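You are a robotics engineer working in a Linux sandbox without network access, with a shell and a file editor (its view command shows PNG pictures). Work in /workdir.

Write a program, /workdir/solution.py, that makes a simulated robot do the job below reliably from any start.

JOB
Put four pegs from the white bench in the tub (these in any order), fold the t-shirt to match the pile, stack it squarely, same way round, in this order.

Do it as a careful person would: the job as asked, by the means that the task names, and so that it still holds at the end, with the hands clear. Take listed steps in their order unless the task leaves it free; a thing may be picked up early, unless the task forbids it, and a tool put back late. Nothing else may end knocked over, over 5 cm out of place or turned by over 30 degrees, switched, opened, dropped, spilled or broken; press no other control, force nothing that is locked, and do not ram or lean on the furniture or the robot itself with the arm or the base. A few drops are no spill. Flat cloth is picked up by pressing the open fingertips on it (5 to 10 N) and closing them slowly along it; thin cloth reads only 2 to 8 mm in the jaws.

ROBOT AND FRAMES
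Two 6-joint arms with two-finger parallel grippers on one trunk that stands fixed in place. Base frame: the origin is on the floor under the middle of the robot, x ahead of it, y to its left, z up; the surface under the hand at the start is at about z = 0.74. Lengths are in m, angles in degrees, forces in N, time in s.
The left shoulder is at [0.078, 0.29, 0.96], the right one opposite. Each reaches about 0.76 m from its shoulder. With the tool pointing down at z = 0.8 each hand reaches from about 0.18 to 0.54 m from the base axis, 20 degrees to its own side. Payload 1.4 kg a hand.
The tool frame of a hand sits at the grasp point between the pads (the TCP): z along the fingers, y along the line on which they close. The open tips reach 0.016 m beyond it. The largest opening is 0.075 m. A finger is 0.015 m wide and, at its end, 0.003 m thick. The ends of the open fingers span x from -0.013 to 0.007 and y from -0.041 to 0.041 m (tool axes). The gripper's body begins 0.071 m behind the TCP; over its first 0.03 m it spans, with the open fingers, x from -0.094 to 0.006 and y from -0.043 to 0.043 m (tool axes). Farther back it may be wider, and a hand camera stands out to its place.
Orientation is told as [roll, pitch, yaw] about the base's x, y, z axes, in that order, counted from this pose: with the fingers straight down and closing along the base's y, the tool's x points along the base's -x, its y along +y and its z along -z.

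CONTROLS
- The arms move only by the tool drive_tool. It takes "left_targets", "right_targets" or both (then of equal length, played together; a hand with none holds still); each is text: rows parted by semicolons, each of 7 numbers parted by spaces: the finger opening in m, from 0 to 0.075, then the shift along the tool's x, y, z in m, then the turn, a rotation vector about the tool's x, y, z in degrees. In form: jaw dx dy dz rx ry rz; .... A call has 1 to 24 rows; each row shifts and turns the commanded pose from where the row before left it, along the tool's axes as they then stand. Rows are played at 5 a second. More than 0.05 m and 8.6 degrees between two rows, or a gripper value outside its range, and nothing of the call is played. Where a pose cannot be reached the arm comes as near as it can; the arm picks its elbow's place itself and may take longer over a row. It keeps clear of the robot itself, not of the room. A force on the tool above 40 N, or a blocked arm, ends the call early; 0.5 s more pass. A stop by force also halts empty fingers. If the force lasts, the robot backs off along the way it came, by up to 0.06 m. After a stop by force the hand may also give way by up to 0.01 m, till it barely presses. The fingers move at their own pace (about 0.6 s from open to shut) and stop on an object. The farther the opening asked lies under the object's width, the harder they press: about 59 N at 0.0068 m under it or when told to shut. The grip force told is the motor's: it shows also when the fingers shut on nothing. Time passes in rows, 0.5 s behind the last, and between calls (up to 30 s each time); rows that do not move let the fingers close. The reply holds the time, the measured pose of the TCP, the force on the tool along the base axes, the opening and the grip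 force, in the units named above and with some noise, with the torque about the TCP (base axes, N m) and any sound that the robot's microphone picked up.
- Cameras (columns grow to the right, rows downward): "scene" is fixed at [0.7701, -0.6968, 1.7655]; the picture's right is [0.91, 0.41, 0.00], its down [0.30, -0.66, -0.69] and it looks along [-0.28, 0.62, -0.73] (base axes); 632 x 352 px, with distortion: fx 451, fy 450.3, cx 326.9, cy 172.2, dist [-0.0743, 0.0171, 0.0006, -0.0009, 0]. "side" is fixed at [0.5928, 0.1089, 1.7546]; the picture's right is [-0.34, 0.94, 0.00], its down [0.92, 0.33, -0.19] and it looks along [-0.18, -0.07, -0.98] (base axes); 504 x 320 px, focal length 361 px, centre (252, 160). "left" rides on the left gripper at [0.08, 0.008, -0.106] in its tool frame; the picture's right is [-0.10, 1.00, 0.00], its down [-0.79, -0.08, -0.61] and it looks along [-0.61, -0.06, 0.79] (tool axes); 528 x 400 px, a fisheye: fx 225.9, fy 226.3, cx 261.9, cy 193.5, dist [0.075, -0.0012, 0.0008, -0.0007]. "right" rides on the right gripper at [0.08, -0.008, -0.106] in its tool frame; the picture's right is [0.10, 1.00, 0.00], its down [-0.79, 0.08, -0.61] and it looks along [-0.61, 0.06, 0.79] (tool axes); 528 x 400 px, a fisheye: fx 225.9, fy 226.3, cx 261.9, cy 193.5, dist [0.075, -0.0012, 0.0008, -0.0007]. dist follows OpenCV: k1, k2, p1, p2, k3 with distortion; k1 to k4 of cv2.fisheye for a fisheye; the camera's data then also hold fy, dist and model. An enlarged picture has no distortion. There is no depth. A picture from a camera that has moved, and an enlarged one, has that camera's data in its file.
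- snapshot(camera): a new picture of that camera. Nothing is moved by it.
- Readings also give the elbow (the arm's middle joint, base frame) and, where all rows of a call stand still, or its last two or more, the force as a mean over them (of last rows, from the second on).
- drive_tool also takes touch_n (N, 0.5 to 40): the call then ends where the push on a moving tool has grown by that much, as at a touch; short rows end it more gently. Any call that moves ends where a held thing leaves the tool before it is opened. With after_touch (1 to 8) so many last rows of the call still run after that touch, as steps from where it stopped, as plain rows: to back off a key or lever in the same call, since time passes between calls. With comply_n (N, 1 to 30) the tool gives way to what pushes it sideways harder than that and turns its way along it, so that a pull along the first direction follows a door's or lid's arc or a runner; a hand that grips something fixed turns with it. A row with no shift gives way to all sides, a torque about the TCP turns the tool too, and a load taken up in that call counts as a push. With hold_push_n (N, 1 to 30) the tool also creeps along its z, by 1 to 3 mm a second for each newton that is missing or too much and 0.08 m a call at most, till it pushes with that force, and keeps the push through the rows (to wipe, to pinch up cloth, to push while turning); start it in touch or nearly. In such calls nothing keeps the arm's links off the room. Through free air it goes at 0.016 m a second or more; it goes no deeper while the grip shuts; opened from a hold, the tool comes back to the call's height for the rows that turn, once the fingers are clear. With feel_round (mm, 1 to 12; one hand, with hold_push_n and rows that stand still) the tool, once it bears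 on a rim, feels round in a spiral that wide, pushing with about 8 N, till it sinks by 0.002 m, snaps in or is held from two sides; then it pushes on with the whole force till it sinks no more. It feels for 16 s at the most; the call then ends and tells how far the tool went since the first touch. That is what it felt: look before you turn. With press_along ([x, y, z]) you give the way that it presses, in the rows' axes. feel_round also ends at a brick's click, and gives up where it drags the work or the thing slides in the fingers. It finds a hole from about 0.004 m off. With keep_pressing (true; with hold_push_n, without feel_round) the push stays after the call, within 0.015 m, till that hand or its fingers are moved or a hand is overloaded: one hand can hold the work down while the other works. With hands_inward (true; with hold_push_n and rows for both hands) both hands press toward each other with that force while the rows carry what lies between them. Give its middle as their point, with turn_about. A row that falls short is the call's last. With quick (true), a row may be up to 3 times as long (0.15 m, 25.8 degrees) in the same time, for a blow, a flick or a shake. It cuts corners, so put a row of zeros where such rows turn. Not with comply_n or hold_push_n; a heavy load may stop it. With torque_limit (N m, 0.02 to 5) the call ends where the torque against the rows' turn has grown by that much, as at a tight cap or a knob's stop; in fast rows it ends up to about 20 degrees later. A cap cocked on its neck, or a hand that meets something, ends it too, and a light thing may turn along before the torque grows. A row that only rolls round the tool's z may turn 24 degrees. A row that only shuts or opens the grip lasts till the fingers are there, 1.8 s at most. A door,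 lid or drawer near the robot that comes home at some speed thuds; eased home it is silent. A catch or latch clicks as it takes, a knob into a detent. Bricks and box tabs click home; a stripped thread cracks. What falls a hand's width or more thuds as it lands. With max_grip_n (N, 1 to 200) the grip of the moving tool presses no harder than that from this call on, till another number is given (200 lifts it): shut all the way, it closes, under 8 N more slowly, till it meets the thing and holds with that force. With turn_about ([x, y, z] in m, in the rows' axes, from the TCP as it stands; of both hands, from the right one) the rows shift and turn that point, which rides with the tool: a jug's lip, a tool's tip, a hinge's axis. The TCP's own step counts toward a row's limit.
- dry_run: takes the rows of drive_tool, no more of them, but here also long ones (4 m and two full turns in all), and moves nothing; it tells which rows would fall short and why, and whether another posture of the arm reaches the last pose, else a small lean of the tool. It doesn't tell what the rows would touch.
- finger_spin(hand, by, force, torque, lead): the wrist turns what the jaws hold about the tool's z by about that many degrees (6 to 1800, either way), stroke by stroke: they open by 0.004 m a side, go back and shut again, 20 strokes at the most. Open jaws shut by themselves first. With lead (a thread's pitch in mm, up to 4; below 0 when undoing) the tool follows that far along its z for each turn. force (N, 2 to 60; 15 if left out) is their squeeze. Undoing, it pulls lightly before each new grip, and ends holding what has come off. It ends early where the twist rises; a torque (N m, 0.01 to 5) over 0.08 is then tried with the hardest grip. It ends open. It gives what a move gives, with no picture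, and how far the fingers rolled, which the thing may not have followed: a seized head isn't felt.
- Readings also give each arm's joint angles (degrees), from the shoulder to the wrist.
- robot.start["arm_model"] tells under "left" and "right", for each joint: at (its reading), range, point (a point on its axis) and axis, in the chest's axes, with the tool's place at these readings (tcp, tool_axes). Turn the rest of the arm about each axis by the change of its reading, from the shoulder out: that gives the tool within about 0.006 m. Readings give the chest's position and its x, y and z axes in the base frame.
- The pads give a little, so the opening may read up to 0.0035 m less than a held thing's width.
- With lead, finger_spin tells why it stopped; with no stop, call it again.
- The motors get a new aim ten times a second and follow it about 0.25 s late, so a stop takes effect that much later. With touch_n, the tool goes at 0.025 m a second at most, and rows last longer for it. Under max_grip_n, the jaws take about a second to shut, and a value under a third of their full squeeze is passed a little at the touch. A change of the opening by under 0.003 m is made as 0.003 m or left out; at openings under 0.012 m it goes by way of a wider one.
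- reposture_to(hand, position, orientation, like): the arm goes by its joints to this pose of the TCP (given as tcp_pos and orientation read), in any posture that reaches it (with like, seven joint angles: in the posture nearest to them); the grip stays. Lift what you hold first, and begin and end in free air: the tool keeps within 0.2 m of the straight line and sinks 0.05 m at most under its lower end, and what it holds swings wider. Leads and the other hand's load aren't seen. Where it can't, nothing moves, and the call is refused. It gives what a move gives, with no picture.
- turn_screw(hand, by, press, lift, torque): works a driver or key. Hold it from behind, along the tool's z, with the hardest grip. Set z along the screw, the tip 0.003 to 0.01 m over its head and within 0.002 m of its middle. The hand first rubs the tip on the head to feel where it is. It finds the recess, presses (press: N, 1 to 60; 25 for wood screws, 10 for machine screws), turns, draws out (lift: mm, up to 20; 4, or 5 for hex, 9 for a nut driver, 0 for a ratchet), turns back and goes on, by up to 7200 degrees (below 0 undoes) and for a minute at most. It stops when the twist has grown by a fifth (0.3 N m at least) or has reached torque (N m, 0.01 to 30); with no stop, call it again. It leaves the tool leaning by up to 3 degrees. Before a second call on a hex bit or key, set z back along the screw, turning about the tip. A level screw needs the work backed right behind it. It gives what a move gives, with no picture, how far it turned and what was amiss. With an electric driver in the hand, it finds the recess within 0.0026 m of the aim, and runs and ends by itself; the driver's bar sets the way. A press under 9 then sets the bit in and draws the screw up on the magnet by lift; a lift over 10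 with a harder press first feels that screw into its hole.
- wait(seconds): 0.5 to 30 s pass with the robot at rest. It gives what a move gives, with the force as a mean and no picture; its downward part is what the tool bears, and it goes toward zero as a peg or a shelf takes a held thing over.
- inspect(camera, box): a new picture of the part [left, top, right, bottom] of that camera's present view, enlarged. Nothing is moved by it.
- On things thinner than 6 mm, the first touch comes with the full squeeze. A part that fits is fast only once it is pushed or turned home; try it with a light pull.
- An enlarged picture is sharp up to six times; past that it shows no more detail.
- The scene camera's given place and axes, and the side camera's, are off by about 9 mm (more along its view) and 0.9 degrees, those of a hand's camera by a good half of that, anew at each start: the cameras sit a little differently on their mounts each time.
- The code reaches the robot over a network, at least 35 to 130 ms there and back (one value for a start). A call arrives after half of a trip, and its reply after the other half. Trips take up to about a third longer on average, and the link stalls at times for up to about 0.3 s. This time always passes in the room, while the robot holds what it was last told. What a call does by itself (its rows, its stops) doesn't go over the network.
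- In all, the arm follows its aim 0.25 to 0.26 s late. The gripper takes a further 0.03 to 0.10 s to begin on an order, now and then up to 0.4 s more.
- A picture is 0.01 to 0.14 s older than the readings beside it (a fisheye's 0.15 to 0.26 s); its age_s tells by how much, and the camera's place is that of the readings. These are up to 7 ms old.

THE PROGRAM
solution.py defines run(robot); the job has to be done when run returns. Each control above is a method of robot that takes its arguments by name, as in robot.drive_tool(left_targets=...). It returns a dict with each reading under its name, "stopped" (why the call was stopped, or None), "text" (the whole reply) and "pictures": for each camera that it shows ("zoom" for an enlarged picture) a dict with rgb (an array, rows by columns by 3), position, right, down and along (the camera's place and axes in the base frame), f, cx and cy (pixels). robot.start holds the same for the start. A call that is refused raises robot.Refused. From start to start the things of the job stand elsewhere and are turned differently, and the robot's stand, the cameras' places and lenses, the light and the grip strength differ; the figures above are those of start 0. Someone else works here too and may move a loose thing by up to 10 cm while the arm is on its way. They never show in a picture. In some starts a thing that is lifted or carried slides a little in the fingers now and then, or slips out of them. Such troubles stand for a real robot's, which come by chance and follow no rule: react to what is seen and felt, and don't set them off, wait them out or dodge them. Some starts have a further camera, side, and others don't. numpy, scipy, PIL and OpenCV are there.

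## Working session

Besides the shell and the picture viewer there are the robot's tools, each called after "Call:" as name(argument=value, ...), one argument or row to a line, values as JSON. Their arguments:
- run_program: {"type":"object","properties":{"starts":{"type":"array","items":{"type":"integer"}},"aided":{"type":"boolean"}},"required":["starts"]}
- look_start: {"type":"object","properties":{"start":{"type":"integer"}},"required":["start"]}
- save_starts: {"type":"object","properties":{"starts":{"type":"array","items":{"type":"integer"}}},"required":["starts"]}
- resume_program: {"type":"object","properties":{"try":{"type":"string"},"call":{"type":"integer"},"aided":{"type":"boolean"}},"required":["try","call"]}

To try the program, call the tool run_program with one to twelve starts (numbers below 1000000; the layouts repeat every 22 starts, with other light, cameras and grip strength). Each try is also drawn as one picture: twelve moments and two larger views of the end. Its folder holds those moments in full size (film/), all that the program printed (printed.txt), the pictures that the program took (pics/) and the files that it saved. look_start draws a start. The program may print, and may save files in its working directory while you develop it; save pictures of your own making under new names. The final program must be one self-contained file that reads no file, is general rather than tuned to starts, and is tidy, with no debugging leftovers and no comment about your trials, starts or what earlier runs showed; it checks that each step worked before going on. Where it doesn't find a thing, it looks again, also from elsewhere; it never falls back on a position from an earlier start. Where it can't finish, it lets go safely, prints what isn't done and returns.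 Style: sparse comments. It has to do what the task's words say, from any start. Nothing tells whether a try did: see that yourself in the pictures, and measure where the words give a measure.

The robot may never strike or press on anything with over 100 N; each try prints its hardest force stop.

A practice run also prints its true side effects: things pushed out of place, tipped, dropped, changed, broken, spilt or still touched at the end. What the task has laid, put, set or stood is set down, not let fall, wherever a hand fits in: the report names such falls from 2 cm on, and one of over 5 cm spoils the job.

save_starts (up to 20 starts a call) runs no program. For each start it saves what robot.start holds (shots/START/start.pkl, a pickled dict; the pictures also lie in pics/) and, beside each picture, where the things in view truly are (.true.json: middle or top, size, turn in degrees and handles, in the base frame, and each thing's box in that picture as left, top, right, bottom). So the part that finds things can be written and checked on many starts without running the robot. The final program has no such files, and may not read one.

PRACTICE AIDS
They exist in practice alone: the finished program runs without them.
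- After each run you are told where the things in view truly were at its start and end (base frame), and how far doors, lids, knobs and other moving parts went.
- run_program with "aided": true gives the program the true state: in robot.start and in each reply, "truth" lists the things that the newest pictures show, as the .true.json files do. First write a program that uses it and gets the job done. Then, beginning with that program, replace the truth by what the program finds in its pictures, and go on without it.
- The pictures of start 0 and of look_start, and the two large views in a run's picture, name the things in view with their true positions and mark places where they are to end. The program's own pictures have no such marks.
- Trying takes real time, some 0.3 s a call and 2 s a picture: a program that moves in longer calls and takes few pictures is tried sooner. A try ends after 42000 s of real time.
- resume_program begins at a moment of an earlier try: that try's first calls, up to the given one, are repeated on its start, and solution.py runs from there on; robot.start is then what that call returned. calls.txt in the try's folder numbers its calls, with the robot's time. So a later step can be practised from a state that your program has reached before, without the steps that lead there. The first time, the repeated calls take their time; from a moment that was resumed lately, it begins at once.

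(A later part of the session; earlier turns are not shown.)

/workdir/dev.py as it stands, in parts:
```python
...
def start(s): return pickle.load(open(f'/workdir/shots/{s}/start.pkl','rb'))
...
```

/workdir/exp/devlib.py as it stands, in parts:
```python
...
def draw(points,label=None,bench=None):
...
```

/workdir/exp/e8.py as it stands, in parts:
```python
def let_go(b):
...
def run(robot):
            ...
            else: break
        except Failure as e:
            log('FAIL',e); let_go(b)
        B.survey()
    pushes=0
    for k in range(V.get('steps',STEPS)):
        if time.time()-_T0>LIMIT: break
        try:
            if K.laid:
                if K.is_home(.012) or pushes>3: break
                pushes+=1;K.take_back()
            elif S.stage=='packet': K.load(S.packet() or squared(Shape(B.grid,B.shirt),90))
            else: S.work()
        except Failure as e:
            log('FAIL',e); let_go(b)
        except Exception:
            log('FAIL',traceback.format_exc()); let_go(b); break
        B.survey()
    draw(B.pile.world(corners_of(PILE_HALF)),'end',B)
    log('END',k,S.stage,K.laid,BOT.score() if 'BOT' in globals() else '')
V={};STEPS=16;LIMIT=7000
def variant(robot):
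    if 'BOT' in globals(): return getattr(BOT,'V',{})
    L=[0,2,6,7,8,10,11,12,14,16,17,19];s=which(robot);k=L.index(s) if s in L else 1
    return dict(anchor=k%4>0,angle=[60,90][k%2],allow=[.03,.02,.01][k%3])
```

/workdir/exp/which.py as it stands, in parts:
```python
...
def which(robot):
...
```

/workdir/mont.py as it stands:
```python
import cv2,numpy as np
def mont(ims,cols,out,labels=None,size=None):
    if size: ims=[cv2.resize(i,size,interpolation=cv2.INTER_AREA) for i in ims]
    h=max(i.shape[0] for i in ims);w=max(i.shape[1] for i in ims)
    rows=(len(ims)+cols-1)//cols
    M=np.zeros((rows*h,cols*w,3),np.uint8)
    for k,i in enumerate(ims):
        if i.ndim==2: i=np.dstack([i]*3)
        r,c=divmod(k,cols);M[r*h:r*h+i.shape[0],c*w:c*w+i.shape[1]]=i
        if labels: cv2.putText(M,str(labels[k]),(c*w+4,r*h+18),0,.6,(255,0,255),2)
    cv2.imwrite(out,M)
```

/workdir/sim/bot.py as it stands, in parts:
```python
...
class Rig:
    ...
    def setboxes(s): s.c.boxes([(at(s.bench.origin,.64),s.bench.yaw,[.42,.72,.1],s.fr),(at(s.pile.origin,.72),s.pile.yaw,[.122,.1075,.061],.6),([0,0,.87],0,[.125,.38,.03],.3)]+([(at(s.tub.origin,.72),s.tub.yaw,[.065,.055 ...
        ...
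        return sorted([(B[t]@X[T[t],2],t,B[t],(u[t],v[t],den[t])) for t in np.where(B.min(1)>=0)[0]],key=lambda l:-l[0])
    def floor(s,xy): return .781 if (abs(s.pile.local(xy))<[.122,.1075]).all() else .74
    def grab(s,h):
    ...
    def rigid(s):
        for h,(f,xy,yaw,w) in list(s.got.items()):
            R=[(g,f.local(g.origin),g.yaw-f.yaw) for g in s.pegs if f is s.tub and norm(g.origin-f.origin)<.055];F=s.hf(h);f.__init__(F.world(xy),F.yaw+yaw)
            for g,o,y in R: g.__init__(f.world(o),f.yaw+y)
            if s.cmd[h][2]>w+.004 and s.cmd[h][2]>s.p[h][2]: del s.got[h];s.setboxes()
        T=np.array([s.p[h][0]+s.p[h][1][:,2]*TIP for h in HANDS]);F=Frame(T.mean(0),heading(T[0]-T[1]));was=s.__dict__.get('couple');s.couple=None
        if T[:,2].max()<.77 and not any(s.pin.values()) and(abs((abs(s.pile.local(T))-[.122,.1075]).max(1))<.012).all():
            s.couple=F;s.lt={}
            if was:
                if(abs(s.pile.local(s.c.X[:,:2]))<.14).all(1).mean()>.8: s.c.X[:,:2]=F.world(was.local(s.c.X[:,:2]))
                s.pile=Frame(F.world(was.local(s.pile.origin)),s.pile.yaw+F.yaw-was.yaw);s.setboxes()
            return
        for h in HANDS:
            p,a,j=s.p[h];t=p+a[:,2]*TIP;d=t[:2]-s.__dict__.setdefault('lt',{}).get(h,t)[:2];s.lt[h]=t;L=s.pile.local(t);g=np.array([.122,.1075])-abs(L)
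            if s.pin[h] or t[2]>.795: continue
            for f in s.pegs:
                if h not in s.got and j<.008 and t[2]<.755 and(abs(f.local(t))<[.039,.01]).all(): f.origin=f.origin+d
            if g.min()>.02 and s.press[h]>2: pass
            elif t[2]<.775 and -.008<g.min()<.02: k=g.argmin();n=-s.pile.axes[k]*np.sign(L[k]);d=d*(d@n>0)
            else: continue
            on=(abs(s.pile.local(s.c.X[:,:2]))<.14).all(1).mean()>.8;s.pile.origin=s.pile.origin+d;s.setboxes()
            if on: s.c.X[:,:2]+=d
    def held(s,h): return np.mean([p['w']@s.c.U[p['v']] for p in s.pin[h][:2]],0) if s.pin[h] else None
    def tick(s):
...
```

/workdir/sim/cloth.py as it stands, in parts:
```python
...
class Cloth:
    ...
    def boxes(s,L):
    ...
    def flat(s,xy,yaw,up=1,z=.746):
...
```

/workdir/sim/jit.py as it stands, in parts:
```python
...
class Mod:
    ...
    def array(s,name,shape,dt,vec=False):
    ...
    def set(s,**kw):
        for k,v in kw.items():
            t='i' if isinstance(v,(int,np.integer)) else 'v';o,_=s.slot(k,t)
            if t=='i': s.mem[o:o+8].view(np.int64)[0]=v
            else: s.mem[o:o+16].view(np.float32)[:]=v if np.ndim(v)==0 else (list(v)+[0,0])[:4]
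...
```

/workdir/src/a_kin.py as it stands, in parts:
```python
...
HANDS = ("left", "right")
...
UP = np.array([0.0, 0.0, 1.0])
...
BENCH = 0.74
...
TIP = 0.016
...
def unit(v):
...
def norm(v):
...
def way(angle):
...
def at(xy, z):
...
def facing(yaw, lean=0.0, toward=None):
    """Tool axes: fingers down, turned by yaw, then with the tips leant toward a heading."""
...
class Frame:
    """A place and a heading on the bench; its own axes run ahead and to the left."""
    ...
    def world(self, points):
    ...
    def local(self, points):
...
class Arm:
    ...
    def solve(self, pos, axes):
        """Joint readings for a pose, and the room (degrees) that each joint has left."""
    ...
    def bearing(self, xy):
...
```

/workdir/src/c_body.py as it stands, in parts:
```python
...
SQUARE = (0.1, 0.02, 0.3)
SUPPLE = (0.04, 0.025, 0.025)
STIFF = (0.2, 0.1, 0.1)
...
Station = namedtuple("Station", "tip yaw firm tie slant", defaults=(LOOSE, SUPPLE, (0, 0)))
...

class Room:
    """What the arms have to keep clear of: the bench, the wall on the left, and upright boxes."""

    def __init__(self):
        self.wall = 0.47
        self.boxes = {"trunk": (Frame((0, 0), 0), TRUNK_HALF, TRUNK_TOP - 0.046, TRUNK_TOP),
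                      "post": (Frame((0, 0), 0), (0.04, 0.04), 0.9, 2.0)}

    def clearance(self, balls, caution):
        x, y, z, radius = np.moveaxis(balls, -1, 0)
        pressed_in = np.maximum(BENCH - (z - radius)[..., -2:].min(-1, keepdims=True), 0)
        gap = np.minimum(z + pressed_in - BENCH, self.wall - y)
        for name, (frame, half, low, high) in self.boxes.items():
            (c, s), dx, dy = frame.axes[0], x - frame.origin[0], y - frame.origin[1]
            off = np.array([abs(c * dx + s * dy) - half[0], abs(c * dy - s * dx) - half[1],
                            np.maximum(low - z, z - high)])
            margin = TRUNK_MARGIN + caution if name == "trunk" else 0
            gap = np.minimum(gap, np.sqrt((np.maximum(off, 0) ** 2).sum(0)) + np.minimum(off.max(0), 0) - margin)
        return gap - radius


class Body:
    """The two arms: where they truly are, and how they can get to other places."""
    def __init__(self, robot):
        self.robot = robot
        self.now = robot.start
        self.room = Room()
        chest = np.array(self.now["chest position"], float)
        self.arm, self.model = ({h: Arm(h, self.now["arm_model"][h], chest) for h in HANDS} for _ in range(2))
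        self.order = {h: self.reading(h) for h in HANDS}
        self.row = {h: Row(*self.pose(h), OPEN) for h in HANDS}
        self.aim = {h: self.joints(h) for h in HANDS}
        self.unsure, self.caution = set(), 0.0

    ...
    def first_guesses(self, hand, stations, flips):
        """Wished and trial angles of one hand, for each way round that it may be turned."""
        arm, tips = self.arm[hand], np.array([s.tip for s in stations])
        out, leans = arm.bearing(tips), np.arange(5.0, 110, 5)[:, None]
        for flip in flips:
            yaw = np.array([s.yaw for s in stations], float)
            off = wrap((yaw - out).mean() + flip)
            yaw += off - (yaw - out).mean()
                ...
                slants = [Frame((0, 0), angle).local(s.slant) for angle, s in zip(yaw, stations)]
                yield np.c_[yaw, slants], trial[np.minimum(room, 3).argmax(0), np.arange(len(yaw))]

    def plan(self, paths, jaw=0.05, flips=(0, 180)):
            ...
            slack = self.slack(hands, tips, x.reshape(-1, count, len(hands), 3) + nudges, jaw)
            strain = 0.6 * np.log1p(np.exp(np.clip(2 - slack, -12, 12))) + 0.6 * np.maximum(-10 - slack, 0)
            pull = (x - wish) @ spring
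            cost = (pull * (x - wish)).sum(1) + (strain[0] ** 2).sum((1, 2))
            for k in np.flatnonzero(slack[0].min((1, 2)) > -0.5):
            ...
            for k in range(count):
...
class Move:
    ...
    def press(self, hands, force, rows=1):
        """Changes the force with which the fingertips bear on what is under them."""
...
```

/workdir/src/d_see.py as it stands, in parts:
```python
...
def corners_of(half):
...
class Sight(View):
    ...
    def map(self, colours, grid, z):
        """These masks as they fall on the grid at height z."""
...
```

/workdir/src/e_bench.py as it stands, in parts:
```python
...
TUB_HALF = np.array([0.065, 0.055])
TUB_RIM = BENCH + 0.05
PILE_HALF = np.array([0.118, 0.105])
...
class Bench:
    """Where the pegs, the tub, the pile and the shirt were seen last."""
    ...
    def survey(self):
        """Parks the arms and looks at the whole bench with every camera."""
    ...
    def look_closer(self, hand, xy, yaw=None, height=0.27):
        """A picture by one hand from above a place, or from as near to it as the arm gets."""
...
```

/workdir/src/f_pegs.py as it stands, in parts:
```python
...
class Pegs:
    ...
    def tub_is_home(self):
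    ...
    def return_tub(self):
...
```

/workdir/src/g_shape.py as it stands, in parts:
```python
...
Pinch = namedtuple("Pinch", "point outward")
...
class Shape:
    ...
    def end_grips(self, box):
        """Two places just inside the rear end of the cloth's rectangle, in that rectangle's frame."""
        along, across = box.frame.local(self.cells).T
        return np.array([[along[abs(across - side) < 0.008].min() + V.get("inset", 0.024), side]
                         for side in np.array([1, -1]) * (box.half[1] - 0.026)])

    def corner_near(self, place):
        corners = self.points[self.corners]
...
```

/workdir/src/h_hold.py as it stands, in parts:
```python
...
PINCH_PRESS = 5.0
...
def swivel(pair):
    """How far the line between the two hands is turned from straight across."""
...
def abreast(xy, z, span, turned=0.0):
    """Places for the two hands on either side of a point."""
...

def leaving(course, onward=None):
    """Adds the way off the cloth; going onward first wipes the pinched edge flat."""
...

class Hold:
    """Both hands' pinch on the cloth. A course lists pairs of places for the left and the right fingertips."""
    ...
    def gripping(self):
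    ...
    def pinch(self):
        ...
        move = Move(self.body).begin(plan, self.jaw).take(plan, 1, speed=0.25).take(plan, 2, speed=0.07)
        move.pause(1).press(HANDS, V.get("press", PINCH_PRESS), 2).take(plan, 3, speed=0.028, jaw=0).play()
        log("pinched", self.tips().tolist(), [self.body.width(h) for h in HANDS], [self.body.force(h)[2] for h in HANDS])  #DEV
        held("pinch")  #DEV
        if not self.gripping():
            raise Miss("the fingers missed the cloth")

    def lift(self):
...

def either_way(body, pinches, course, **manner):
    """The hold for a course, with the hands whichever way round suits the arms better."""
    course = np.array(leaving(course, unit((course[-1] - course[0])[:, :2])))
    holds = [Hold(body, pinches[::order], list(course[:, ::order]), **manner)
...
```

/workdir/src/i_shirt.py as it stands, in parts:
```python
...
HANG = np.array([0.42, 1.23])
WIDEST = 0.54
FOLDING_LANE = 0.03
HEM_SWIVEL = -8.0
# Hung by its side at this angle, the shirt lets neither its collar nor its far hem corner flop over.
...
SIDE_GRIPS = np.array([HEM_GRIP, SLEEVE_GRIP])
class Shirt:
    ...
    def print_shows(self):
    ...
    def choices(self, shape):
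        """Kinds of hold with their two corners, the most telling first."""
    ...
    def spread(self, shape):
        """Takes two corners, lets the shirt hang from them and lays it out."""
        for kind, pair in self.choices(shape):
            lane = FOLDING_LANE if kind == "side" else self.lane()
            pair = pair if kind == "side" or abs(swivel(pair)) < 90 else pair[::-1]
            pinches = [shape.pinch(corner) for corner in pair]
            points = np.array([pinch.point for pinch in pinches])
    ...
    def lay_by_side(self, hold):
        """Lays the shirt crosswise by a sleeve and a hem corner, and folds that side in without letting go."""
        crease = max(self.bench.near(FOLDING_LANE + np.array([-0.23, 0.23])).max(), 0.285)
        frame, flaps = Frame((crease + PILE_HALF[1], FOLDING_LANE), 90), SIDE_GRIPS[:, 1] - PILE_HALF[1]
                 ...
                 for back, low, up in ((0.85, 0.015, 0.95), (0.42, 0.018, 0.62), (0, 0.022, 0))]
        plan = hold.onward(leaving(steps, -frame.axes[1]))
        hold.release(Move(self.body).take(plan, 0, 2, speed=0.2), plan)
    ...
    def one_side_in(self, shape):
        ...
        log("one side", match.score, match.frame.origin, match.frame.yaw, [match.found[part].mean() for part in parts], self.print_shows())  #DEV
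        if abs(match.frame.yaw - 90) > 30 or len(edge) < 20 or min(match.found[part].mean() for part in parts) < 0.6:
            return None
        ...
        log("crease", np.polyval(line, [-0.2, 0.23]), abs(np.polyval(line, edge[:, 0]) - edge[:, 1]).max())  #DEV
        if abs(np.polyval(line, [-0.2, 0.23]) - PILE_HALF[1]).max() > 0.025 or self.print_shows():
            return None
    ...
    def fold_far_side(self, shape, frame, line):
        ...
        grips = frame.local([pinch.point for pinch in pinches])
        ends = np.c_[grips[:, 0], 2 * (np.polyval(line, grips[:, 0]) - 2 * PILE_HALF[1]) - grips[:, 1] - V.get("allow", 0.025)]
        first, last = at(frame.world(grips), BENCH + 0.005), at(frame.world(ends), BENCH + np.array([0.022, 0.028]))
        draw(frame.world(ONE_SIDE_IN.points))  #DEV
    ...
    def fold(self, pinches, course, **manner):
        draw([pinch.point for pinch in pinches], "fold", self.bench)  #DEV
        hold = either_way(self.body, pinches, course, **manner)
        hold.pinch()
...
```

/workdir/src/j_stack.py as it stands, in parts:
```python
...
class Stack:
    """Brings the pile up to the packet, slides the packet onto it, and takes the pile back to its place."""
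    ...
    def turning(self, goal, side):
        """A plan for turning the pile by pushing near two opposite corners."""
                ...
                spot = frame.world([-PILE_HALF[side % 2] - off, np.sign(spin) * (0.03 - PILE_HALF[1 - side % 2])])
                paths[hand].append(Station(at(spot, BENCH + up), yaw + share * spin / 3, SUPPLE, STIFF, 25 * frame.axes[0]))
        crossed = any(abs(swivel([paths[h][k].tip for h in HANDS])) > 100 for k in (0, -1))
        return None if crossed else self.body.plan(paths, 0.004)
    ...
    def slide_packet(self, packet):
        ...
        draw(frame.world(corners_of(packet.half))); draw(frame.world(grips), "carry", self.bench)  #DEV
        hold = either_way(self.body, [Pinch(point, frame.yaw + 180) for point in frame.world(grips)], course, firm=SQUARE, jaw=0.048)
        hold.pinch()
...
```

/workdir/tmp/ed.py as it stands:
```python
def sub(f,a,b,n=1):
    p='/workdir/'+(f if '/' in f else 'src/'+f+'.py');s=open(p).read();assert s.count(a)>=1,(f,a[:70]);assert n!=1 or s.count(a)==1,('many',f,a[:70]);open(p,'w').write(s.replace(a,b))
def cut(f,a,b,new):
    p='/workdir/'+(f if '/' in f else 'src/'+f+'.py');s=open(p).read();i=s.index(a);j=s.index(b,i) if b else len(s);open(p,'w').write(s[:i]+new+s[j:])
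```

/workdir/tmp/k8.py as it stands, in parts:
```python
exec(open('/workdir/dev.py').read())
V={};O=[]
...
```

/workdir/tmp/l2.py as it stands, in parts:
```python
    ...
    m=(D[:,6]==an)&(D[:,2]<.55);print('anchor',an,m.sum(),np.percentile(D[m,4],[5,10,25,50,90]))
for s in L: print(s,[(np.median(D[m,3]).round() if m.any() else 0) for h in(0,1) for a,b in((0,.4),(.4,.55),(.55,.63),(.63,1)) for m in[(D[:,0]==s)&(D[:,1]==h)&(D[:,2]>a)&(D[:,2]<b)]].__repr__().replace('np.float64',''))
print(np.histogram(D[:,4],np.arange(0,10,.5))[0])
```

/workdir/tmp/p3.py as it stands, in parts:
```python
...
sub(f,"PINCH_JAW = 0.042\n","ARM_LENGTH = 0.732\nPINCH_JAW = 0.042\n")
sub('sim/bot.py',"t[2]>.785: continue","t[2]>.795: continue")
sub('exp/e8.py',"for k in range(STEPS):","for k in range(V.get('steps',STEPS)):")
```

View /workdir/v/a.png

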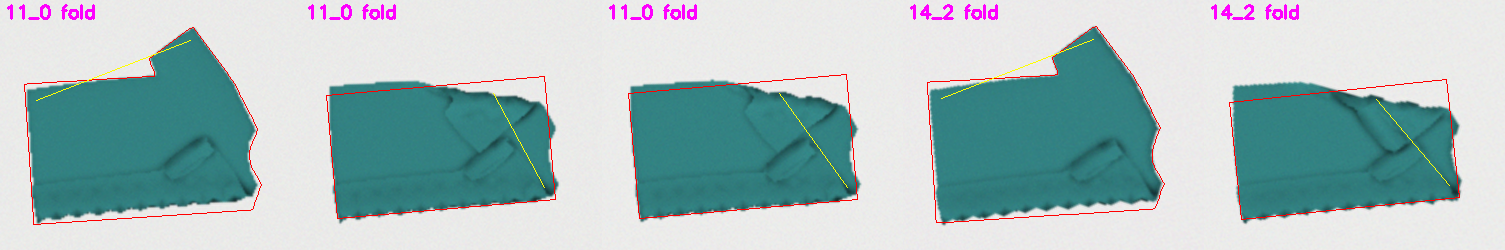

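```bash
cd /workdir/tmp && export OPENBLAS_NUM_THREADS=1 && python3 - <<'E'
from ed import *
cut('sim/bot.py',"        T=np.array([s.p[h][0]+s.p[h][1][:,2]*TIP for h in HANDS])","    def held(s,h)","""        was=Frame(s.pile.origin,s.pile.yaw);lt=s.__dict__.setdefault('lt',{});C=[]
        for h in HANDS:
          for e in(-1,1):
            p,a,j=s.p[h];t=p+a[:,2]*TIP+a[:,1]*e*j/2;d=t[:2]-lt.get((h,e),t)[:2];lt[h,e]=t;L=s.pile.local(t);g=np.array([.125,.112])-abs(L)
            if s.pin[h] or t[2]>.795: continue
            for f in s.pegs:
                if h not in s.got and j<.008 and t[2]<.755 and(abs(f.local(t))<[.039,.01]).all(): f.origin=f.origin+d/2
            if g.min()>.02 and s.press[h]>2: s.pile.origin=s.pile.origin+d/2
            elif t[2]<.775 and -.005<g.min()<.02: C.append((t[:2],was.local(t[:2]-d)))
        for t,l in C*6:
            L=s.pile.local(t);g=np.array([.125,.112])-abs(L);k=g.argmin()
            if g[k]<=0: continue
            n=-np.eye(2)[k]*np.sign(L[k]);u=np.eye(2)[1-k];r=np.array([-L[1],L[0]])/.14;f=n*g[k]+u*np.clip((L-l)@u,-.8*g[k],.8*g[k]);f=f/(1+(unit(f)@r)**2)
            s.pile=Frame(s.pile.world(f),s.pile.yaw+np.degrees(f@r/.14))
        if norm(was.origin-s.pile.origin)>0:
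            s.setboxes()
            if(abs(was.local(s.c.X[:,:2]))<.14).all(1).mean()>.8: s.c.X[:,:2]=s.pile.world(was.local(s.c.X[:,:2]))
""")
cut('g_shape','        along, across = box.frame','    def corner_near','''        along, across = box.frame.local(self.cells).T
        sides = np.percentile(across[abs(along + box.half[0] - 0.04) < 0.015], [98, 2]) + [-0.022, 0.022]
        return np.array([[along[abs(across - side) < 0.006].min() + V.get("inset", 0.024), side] for side in sides])

''')
sub('i_shirt','''        ends = np.c_[grips[:, 0], 2 * (np.polyval(line, grips[:, 0]) - 2 * PILE_HALF[1]) - grips[:, 1] - V.get("allow", 0.025)]
''','''        crease = (np.polyval(line, grips[:, 0]) - 3 * PILE_HALF[1]) / 2
        ends = np.c_[grips[:, 0], 2 * crease - grips[:, 1] - V.get("allow", [0.01, 0.018])]
''')
E
cd /workdir; ./build.sh exp/devlib.py exp/which.py exp/e8.py && cd sim && time python3 go.py 11:0 11:1 14:2 12:3 pegs=False "flat=(.52,.03,-8,-1)" damp=5 "V=[{'steps':12,'kw':{'c':c}} for c in(.015,.017,.019,.021)]" && cd .. && grep -h END tmp/w/{11_0,11_1,14_2,12_3}/log.txt; python3 show.py tmp/w/11_0 tmp/w/11_1 tmp/w/14_2 tmp/w/12_3 res=.005 cols=12
```

```text
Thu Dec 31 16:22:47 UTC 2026
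11:0 t=128/25 pegs 0 tub 0.000 0 pile 0.461 [] 0 []
11:1 t=153/44 pegs 0 tub 0.000 0 pile 0.569 [] 0 []
14:2 t=127/25 pegs 0 tub 0.000 0 pile 0.550 [] 0 []
12:3 t=134/35 pegs 0 tub 0.000 0 pile 0.425 [] 0 []
[85 128s 25] END 11 packet False {'edges': [-0.022, 0.316, 0.006, -0.291], 'size': [0.226, 0.23], 'yaw': 4, 'fill': 0.84, 'neck': [-0.022, 0.379], 'up': True, 'z': [0.741, 0.785]}
[101 153s 44] END 11 packet False {'edges': [0.168, 0.232, -0.18, -0.197], 'size': [0.21, 0.238], 'yaw': -6, 'fill': 0.93, 'neck': [0.186, 0.287], 'up': True, 'z': [0.741, 0.781]}
[85 127s 25] END 11 packet False {'edges': [0.265, 0.051, -0.238, -0.008], 'size': [0.239, 0.227], 'yaw': 15, 'fill': 0.89, 'neck': [0.319, 0.045], 'up': True, 'z': [0.741, 0.779]}
[93 134s 35] END 11 packet False {'edges': [0.114, 0.22, -0.102, -0.173], 'size': [0.194, 0.226], 'yaw': -29, 'fill': 0.92, 'neck': [0.146, 0.273], 'up': True, 'z': [0.545, 0.78]}
real	1m20.271s
user	2m8.415s
sys	0m1.275s
```

View /workdir/v/a.png

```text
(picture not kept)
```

```bash
cd /workdir/tmp && export OPENBLAS_NUM_THREADS=1 && python3 - <<'E'
from ed import *
sub('sim/bot.py',"return .781 if (abs(s.pile.local(xy))<[.122,.1075]).all()","return .781 if (abs(s.pile.local(xy))<[.1,.088]).all()")
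E
cd /workdir/sim && time python3 go.py 11:0 11:1 14:2 12:3 pegs=False "flat=(.52,.03,-8,-1)" damp=5 "V=[{'steps':14,'kw':{'c':c}} for c in(.015,.017,.019,.021)]" && cd .. && grep -hE "END|load|push" tmp/w/{11_0,11_1,14_2,12_3}/log.txt; python3 show.py tmp/w/11_0 tmp/w/11_1 tmp/w/14_2 tmp/w/12_3 res=.005 cols=12 "only=['turn','carry','push','end']"
```

```text
11:0 t=117/33 pegs 0 tub 0.000 0 pile 0.009 [] 0 []
11:1 t=172/52 pegs 0 tub 0.000 0 pile 0.008 [] 0 []
14:2 t=115/34 pegs 0 tub 0.000 0 pile 0.012 [] 0 []
12:3 t=145/44 pegs 0 tub 0.000 0 pile 0.012 [] 0 []
[31 45s 18] load [-0.498 -0.011] -108.0725
[37 56s 19] load [-0.033  0.004] -108.0725
[43 65s 19] load [-0.004  0.014] -0.2
[56 88s 31] push 3 4.6051 [-0.148  0.439] 16.8982
[63 101s 32] push 3 0.0058 [-0.034  0.046] -2.4
[69 109s 32] push 0 0.0021 [-0.025  0.017] -0.4
[75 117s 33] END 10 packet True {'edges': [-0.068, 0.024, 0.019, -0.026], 'size': [0.194, 0.212], 'yaw': 1, 'fill': 0.82, 'neck': [0.026, 0.053], 'up': True, 'z': [0.752, 0.839]}
[65 99s 39] load [-0.498 -0.052] -102.0172
[71 109s 39] load [-0.031  0.001] -102.0172
[77 119s 40] load [-0.004  0.011] 0.8
[90 142s 50] push 3 1.0041 [-0.136  0.44 ] 18.6344
[97 155s 51] push 3 0.0051 [-0.036  0.041] 0.0
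[103 163s 51] push 0 0.0024 [-0.027  0.011] 1.2
[109 172s 52] END 13 packet True {'edges': [-0.041, 0.016, 0.009, -0.009], 'size': [0.213, 0.219], 'yaw': 4, 'fill': 0.83, 'neck': [0.047, 0.019], 'up': True, 'z': [0.77, 0.835]}
[31 44s 19] load [-0.521 -0.044] -86.9845
[37 54s 20] load [-0.03  0.01] -91.3845
[43 64s 21] load [-0.004  0.009] 0.8
[56 86s 31] push 3 1.4577 [-0.001  0.479] 2.2126
[63 99s 33] push 3 0.0034 [-0.035  0.047] 0.0029
[69 107s 33] push 3 0.0032 [-0.024  0.029] 1.6029
[75 115s 34] END 10 packet True {'edges': [-0.038, 0.011, 0.011, 0.008], 'size': [0.211, 0.233], 'yaw': 5, 'fill': 0.82, 'neck': [0.053, 0.018], 'up': True, 'z': [0.778, 0.836]}
[51 76s 33] load [-0.411 -0.203] -81.8116
[57 85s 33] load [-0.006  0.006] -81.8116
[63 94s 34] load [0.01  0.018] -0.2
[76 116s 41] push 3 0.4258 [-0.143  0.377] 16.6241
[83 129s 42] push 0 0.0021 [-0.037  0.028] -7.7061
[89 137s 43] push 3 0.0058 [-0.007  0.015] -7.3677
[95 145s 44] END 12 packet True {'edges': [0.036, 0.069, -0.021, 0.031], 'size': [0.266, 0.275], 'yaw': -19, 'fill': 0.76, 'neck': [0.065, 0.015], 'up': True, 'z': [0.67, 0.826]}
real	1m36.950s
user	2m37.722s
sys	0m1.079s
```

View /workdir/v/a.png

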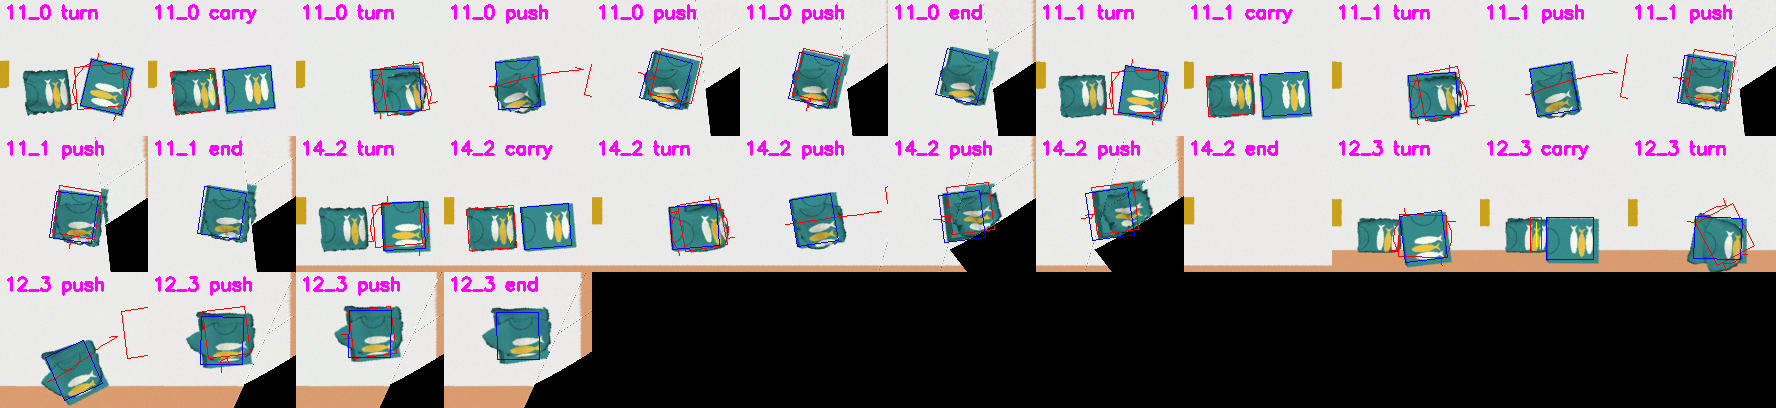

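```bash
cd /workdir && export OPENBLAS_NUM_THREADS=1 && cat > tmp/k9.py <<'E'
exec(open('/workdir/dev.py').read())
import time
V={}
def log(*a): pass
class R: start=start(11)
b=Body(R);b.room.boxes['tub']=Frame((.48,.38),0),TUB_HALF,BENCH,TUB_RIM
old=b.plan;O=[];LAST=[]
def plan(*a,**k):
    p=old(*a,**k);O.append(p and round(float(p.cost),1))
    if not p and LAST:
        s=LAST[-1][0];k=s.min((1,2)).argmax();O.append((np.unravel_index(s[k].argmin(),s[k].shape),round(s[k].min(),1),s.shape[-1]))
    return p
b.plan=plan;sl=b.slack
def slack(*a): LAST.append(sl(*a));return LAST[-1]
b.slack=slack
g=np.random.default_rng(0);n=0;t=time.time()
for k in range(30):
    yaw=g.normal(-8,3);F=Frame(Frame((g.uniform(.29,.35),g.normal(.055,.015)),yaw).world([.209,0]),yaw+180);pts=F.world(SIDE_GRIPS);O.clear();LAST.clear()
    h=Hold(b,[Pinch(p,F.yaw+a+g.normal(0,8)) for p,a in zip(pts,(45,103))],[at(pts,.84),abreast((pts.mean(0)+[.42,.03])/2,1.04,.325,swivel(pts)/2),abreast([.42,.03],1.23,.325)])
    n+=not h.plan
    if not h.plan or k<3: print(round(yaw),pts.round(2).tolist(),(h.twist+swivel(pts)).round(),str(O).replace('np.int64','').replace('np.float64',''))
print(n,time.time()-t)
E
python3 - < tmp/k9.py
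```

```text
-8 [[0.29, -0.09], [0.59, -0.21]] [128. 181.] [None, (((4), (3)), (-7.8), 88)]
-7 [[0.31, -0.09], [0.61, -0.21]] [-37.  18.] [4.2, 1.7]
-10 [[0.26, -0.13], [0.56, -0.27]] [123. 173.] [None, (((4), (3)), (-6.1), 88)]
-8 [[0.27, -0.11], [0.58, -0.24]] [129. 192.] [None, (((4), (3)), (-2.3), 88)]
-11 [[0.28, -0.1], [0.58, -0.24]] [128. 184.] [None, (((4), (3)), (-1.4), 88)]
-7 [[0.29, -0.1], [0.59, -0.22]] [133. 176.] [None, (((4), (3)), (-1.9), 88)]
-8 [[0.32, -0.08], [0.63, -0.21]] [-44.  32.] [3.3, None, (((6), (9)), (-3.9), 88)]
-12 [[0.31, -0.08], [0.61, -0.23]] [-40.  35.] [3.9, None, (((6), (9)), (-1.5), 88)]
-7 [[0.32, -0.11], [0.62, -0.23]] [119. 175.] [None, (((4), (3)), (-0.8), 88)]
-12 [[0.26, -0.09], [0.55, -0.24]] [105. 184.] [None, (((4), (3)), (-9.3), 88)]
-10 [[0.26, -0.1], [0.56, -0.24]] [127. 189.] [None, (((4), (3)), (-9.5), 88)]
-10 [[0.31, -0.09], [0.61, -0.23]] [131. 192.] [None, (((4), (3)), (-1.6), 88)]
-10 [[0.27, -0.1], [0.57, -0.24]] [127. 178.] [None, (((4), (3)), (-9.9), 88)]
-4 [[0.29, -0.09], [0.6, -0.2]] [134. 192.] [None, (((4), (3)), (-2.7), 88)]
-7 [[0.3, -0.13], [0.6, -0.25]] [127. 180.] [None, (((4), (3)), (-1.5), 88)]
14 1.5002057552337646
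```

```bash
cd /workdir && export OPENBLAS_NUM_THREADS=1 && python3 - <<'E'
exec(open('/workdir/dev.py').read())
class R: start=start(11)
b=Body(R);a=b.arm['left'];print(a.range.T)
for z in(1.04,1.15,1.2,1.25,1.29):
  o=[]
  for x in(.38,.42,.46,.5,.55):
    t=np.array([x,.19,z]);L=np.arange(0,130,5.);ax=facing(a.bearing(t),L);q,r=a.solve(t-TIP*ax[:,:,2],ax);ok=L[r.min(1)>3];o.append((x,ok.min(),ok.max(),round(r.min(1).max())) if len(ok) else(x,None))
  print(z,str(o).replace('np.float64',''))
E
sed -e 's/for k in range(30)/for k in range(1)/' tmp/k9.py > tmp/k10.py; cat >> tmp/k10.py <<'E'
for s in LAST: print(s[0].shape[0],[(int(x.min(1).argmin()),int(x.min(0).argmin()),round(float(x.min()),1)) for x in s[0]])
s=LAST[-1][0][0];print([(i,j,round(float(s[i,j]),1)) for i,j in zip(*map(list,np.where(s<1)))])
E
python3 - < tmp/k10.py | sed 's/np.int64//g'
```

```text
[[-148.  -88.    2.  -88.    2. -118.]
 [ 173.  118.  175.   88.  178.  118.]]
1.04 [(0.38, (15.0), (100.0), 54), (0.42, (15.0), (105.0), 57), (0.46, (20.0), (105.0), 63), (0.5, (25.0), (105.0), 67), (0.55, (30.0), (105.0), 71)]
1.15 [(0.38, (35.0), (120.0), 56), (0.42, (35.0), (120.0), 64), (0.46, (40.0), (120.0), 67), (0.5, (45.0), (120.0), 69), (0.55, (50.0), (120.0), 71)]
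1.2 [(0.38, (45.0), (125.0), 57), (0.42, (45.0), (125.0), 61), (0.46, (50.0), (125.0), 68), (0.5, (55.0), (125.0), 70), (0.55, (60.0), (125.0), 71)]
1.25 [(0.38, (55.0), (125.0), 56), (0.42, (55.0), (125.0), 62), (0.46, (60.0), (125.0), 67), (0.5, (65.0), (125.0), 70), (0.55, (70.0), (125.0), 70)]
1.29 [(0.38, (60.0), (125.0), 56), (0.42, (65.0), (125.0), 63), (0.46, (70.0), (125.0), 67), (0.5, (70.0), (125.0), 73), (0.55, (75.0), (125.0), 69)]
-8 [[0.29, -0.09], [0.59, -0.21]] [128. 181.] [None, (((4), (3)), (-7.8), 88)]
1 0.06381750106811523
1 [(0, 22, -13.3)]
1 [(4, 3, -33.3)]
1 [(4, 3, -29.1)]
1 [(4, 3, -23.8)]
1 [(4, 3, -22.6)]
1 [(4, 3, -20.4)]
1 [(4, 3, -19.2)]
1 [(4, 3, -17.2)]
1 [(4, 3, -16.4)]
1 [(4, 3, -14.5)]
1 [(4, 3, -14.0)]
1 [(4, 3, -13.1)]
1 [(4, 3, -12.7)]
1 [(4, 3, -12.2)]
1 [(4, 3, -11.9)]
1 [(4, 3, -8.8)]
1 [(4, 3, -8.7)]
1 [(4, 3, -8.4)]
1 [(4, 3, -8.1)]
1 [(4, 3, -7.8)]
[((4), (2), -1.8), ((4), (3), -7.8), ((4), (9), 0.8)]
```

```bash
cd /workdir/tmp && export OPENBLAS_NUM_THREADS=1 && python3 - <<'E'
from ed import *
sub('c_body','''            strain = 0.6 * np.log1p(np.exp(np.clip(2 - slack, -12, 12))) + 0.6 * np.maximum(-10 - slack, 0)
''','''            strain = strain_of(slack, max(stride / 4, 1))
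''')
sub('c_body','(strain[0] ** 2).sum((1, 2))','(strain_of(slack[0], 1) ** 2).sum((1, 2))')
sub('c_body','class Room:','''def strain_of(slack, softness):
    """Grows smoothly as a limit is neared."""
    excess = (2 - slack) / softness
    return 0.6 * (np.log1p(np.exp(np.clip(excess, -12, 12))) + np.maximum(excess - 12, 0))


class Room:''')
sub('c_body','np.minimum(room, 3).argmax(0)','np.minimum(room, 7).argmax(0)')
E
cd ..; python3 - < tmp/k9.py; python3 - < tmp/k8.py | sed -n 6,10p
```

```text
-8 [[0.29, -0.09], [0.59, -0.21]] [-52.  12.] [3.0, 1.6]
-7 [[0.31, -0.09], [0.61, -0.21]] [-58.  11.] [3.2, 1.8]
-10 [[0.26, -0.13], [0.56, -0.27]] [-61.   0.] [3.0, 1.6]
0 1.4020898342132568
0.03 0.39 90 [[6, 4], [24], [5], [2, 3], None]
0.03 0.42 90 [[4, 4], [23], [4], [3, 4], [8]]
0.03 0.45 90 [[4, 4], [29], [5], [3, 4], [7]]
0.03 0.41 83 [[6, 4], [24], [5], [3, 4], [7]]
0.03 0.41 97 [[2, 3], [25], [4], [1, 4], [9]]
```

```bash
cd /workdir && export OPENBLAS_NUM_THREADS=1 && cat > tmp/k11.py <<'E'
exec(open('/workdir/dev.py').read())
V={}
def log(*a): pass
class R: start=start(11)
b=Body(R);b.room.boxes['tub']=Frame((.48,.38),0),TUB_HALF,BENCH,TUB_RIM
LAST=[];sl=b.slack
def slack(*a): LAST.append(sl(*a));return LAST[-1]
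b.slack=slack;B=Bench(b);K=Stack(B);g=np.random.default_rng(0);C=[]
for k in range(60):
    p=np.array([g.uniform(.37,.46),g.uniform(-.17,-.09)]);a,c=g.normal(92,4),g.uniform(-25,25)
    B.pile,goal=(Frame(p,a),Frame(p+[.01,-.04],c))[::1 if k%2 else -1];O=[]
    for side in range(4):
        LAST.clear();q=K.turning(goal,side)
        if q: O.append(round(float(q.cost)))
        elif LAST: s=LAST[-1][0];j=s.min((1,2)).argmax();O.append((side,tuple(map(int,np.unravel_index(s[j].argmin(),s[j].shape))),round(float(s[j].min()),1)))
    ok=[o for o in O if type(o)==int];C+=[min(ok,default=None)]
    if not ok: print(k%2,p.round(2),round(a),round(c),O)
print(C[::2],C[1::2])
E
python3 - < tmp/k11.py
```

```text
1 [ 0.37 -0.16] 89 7 [(3, (1, 45), -1.2)]
1 [ 0.41 -0.1 ] 95 -7 [(3, (1, 45), -1.6)]
1 [ 0.41 -0.1 ] 98 6 [(3, (1, 45), -1.1)]
0 [ 0.38 -0.1 ] 93 -13 [(2, (1, 83), -1.1)]
1 [ 0.38 -0.14] 93 -23 [(3, (1, 45), -0.7)]
1 [ 0.4  -0.16] 91 -11 [(3, (1, 45), -0.8)]
1 [ 0.38 -0.14] 87 -1 [(3, (1, 45), -1.2)]
1 [ 0.38 -0.13] 103 -16 [(3, (1, 45), -0.7)]
1 [ 0.41 -0.13] 90 -20 [(3, (1, 45), -1.0)]
[31, 21, 17, 3, 18, 20, None, 21, 3, 2, 8, 6, 20, 8, 27, 22, 18, 5, 35, 5, 20, 6, 21, 23, 3, 3, 26, 21, 10, 17] [8, 11, None, 8, None, None, 11, 10, 17, 8, 8, 7, 7, 16, 10, 6, 11, None, None, None, 10, 7, 22, 5, 7, None, 11, 10, None, 5]
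```

```bash
cd /workdir/tmp && export OPENBLAS_NUM_THREADS=1 && python3 - <<'E'
from ed import *
sub('j_stack','''                paths[hand].append(Station(at(spot, BENCH + up), yaw + share * spin / 3, SUPPLE, STIFF, 25 * frame.axes[0]))
''','''                out = self.body.arm[hand].bearing(spot)
                paths[hand].append(Station(at(spot, BENCH + up), out + 15 * way(2 * (frame.yaw - out))[1],
                                           SUPPLE, STIFF, 25 * frame.axes[0]))
''')
sub('j_stack','course, firm=SQUARE, jaw=0.048)','course, V.get("swipe", 0), firm=SQUARE, jaw=0.048)')
cut('h_hold','def leaving','class Hold','''def leaving(course, wipe=0.0):
    """Adds the way off the cloth; a level stroke first wipes the pinched edge flat."""
    step = at(wipe, 0.004) if np.any(wipe) else UP * 0.05
    return [*course, course[-1] + step, course[-1] + step + UP * 0.08]


''')
sub('h_hold','def either_way(body, pinches, course, **manner)','def either_way(body, pinches, course, wipe, **manner)')
sub('h_hold','leaving(course, unit(','leaving(course, wipe * unit(')
sub('i_shirt','either_way(self.body, pinches, course, **manner)','either_way(self.body, pinches, course, V.get("wipe", WIPE), **manner)')
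sub('i_shirt','leaving(steps, -frame.axes[1])','leaving(steps, -V.get("wipe", WIPE) * frame.axes[1])')
sub('i_shirt','WIDEST = 0.54\n','WIDEST = 0.54\nWIPE = 0.03\n')
sub('i_shirt','np.array([-0.23, 0.23])).max(), 0.285)','np.array([-0.23, 0.23])).max() + 0.012, 0.285)')
sub('i_shirt','for part in parts) < 0.6:','for part in parts) < 0.6 - 0.25 * V.get("lax", 0):')
sub('i_shirt','.max() > 0.025 or self.print_shows()','.max() > 0.025 + 0.015 * V.get("lax", 0) or self.print_shows()')
sub('i_shirt','''            pair = pair if kind == "side" or abs(swivel(pair)) < 90 else pair[::-1]
''','')
sub('i_shirt','''        for kind, pair in self.choices(shape):
            lane''','''        for kind, pair in ((kind, pair[::order]) for kind, pair in self.choices(shape)
                           for order in ([1] if kind == "side" else [1, -1] if abs(swivel(pair)) < 90 else [-1, 1])):
            lane''')
sub('h_hold','''        if not self.gripping():
            raise Miss''','''        if not self.gripping():
            self.body.urge = min(self.body.urge + 1.5, 4.5)
            raise Miss''')
sub('h_hold','V.get("press", PINCH_PRESS), 2)','V.get("press", PINCH_PRESS) + self.body.urge, 2)')
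sub('c_body','self.unsure, self.caution = set(), 0.0','self.unsure, self.caution, self.urge = set(), 0.0, 0.0')
sub('exp/e8.py','''        try:
            if K.laid:''','''        V['lax']=k>=9 or time.time()-_T0>4300
        try:
            if K.laid:''')
cut('exp/e8.py','V={};STEPS',None,'''V={};STEPS=26;LIMIT=7200
def variant(robot):
    if 'BOT' in globals(): return getattr(BOT,'V',{})
    L=[1,2,4,5,9,11,12,14,15,17,20,21];s=which(robot);k=L.index(s) if s in L else 1
    return dict(tilt=[6,9,12][k%3],wipe=[.03,0][k%2],swipe=[0,0,.02,.02][k%4],end=.028)
''')
sub('exp/e8.py',"    draw(B.pile.world(corners_of(PILE_HALF)),'end',B)\n","""    draw(B.pile.world(corners_of(PILE_HALF)),'end',B)
    if K.laid:
        with contextlib.suppress(Failure): B.look_closer('right',B.pile.origin);B.survey()
    if K.laid and not P.tub_is_home() and time.time()-_T0<LIMIT:
        try: P.return_tub()
        except Failure as e: log('FAIL',e); let_go(b)
        B.survey()
""")
E
cd ..; python3 - < tmp/k11.py; ./build.sh exp/devlib.py exp/which.py exp/e8.py && cd sim && time python3 go.py 1:0 4:1 15:2 21:3 c=.018 damp=5 "V=[{'end':.028}]" && cd .. && grep -hE "END" tmp/w/{1_0,4_1,15_2,21_3}/log.txt; python3 show.py tmp/w/{1_0,4_1,15_2,21_3} res=.006 cols=14 "only=['any','hem','side','fold','carry','end']"
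```

```text
1 [ 0.38 -0.14] 93 -23 [(3, (1, 45), -0.8)]
0 [ 0.44 -0.14] 84 -25 [(2, (1, 2), -0.5)]
0 [ 0.38 -0.12] 90 11 [(2, (1, 83), -0.8)]
[36, 23, 18, 6, 19, 20, 19, 22, 5, 4, 9, 8, 22, 9, 30, 25, 18, 7, None, 7, 21, 10, 22, 26, 7, 5, 29, 22, None, 18] [6, 9, 5, 6, 7, 6, 10, 6, 4, 7, 5, 6, 6, 11, 7, 5, 5, None, 7, 6, 7, 6, 6, 3, 4, 10, 5, 6, 9, 5]
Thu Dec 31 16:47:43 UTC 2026
1:0 t=270/193 pegs 4 tub 0.326 46 pile 0.000 [] 1 ['Traceback (most recent call last):']
4:1 t=589/172 pegs 4 tub 0.240 70 pile 0.000 [] 0 []
15:2 t=576/182 pegs 4 tub 0.421 16 pile 0.000 [] 0 []
21:3 t=554/178 pegs 4 tub 0.361 -57 pile 0.000 [] 0 []
[192 270s 193] END 9 loose False {'edges': [-0.291, 0.469, 0.102, -0.613], 'size': [0.067, 0.051], 'yaw': -39, 'fill': 0.0, 'neck': [-0.199, 0.535], 'up': True, 'z': [0.741, 0.78]}
[400 589s 172] END 25 loose False {'edges': [0.165, 0.659, 0.014, -0.458], 'size': [0.394, 0.42], 'yaw': -12, 'fill': 0.03, 'neck': [0.148, 0.723], 'up': True, 'z': [0.741, 0.785]}
[388 576s 182] END 25 loose False {'edges': [0.1, 0.685, 0.003, -0.448], 'size': [0.329, 0.439], 'yaw': -16, 'fill': 0.04, 'neck': [0.162, 0.665], 'up': True, 'z': [0.718, 0.787]}
[366 554s 178] END 25 loose False {'edges': [0.052, 0.683, 0.165, -0.468], 'size': [0.453, 0.408], 'yaw': -26, 'fill': 0.02, 'neck': [-0.045, 0.743], 'up': False, 'z': [0.741, 0.783]}
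real	6m11.467s
user	11m57.082s
sys	0m1.867s
```

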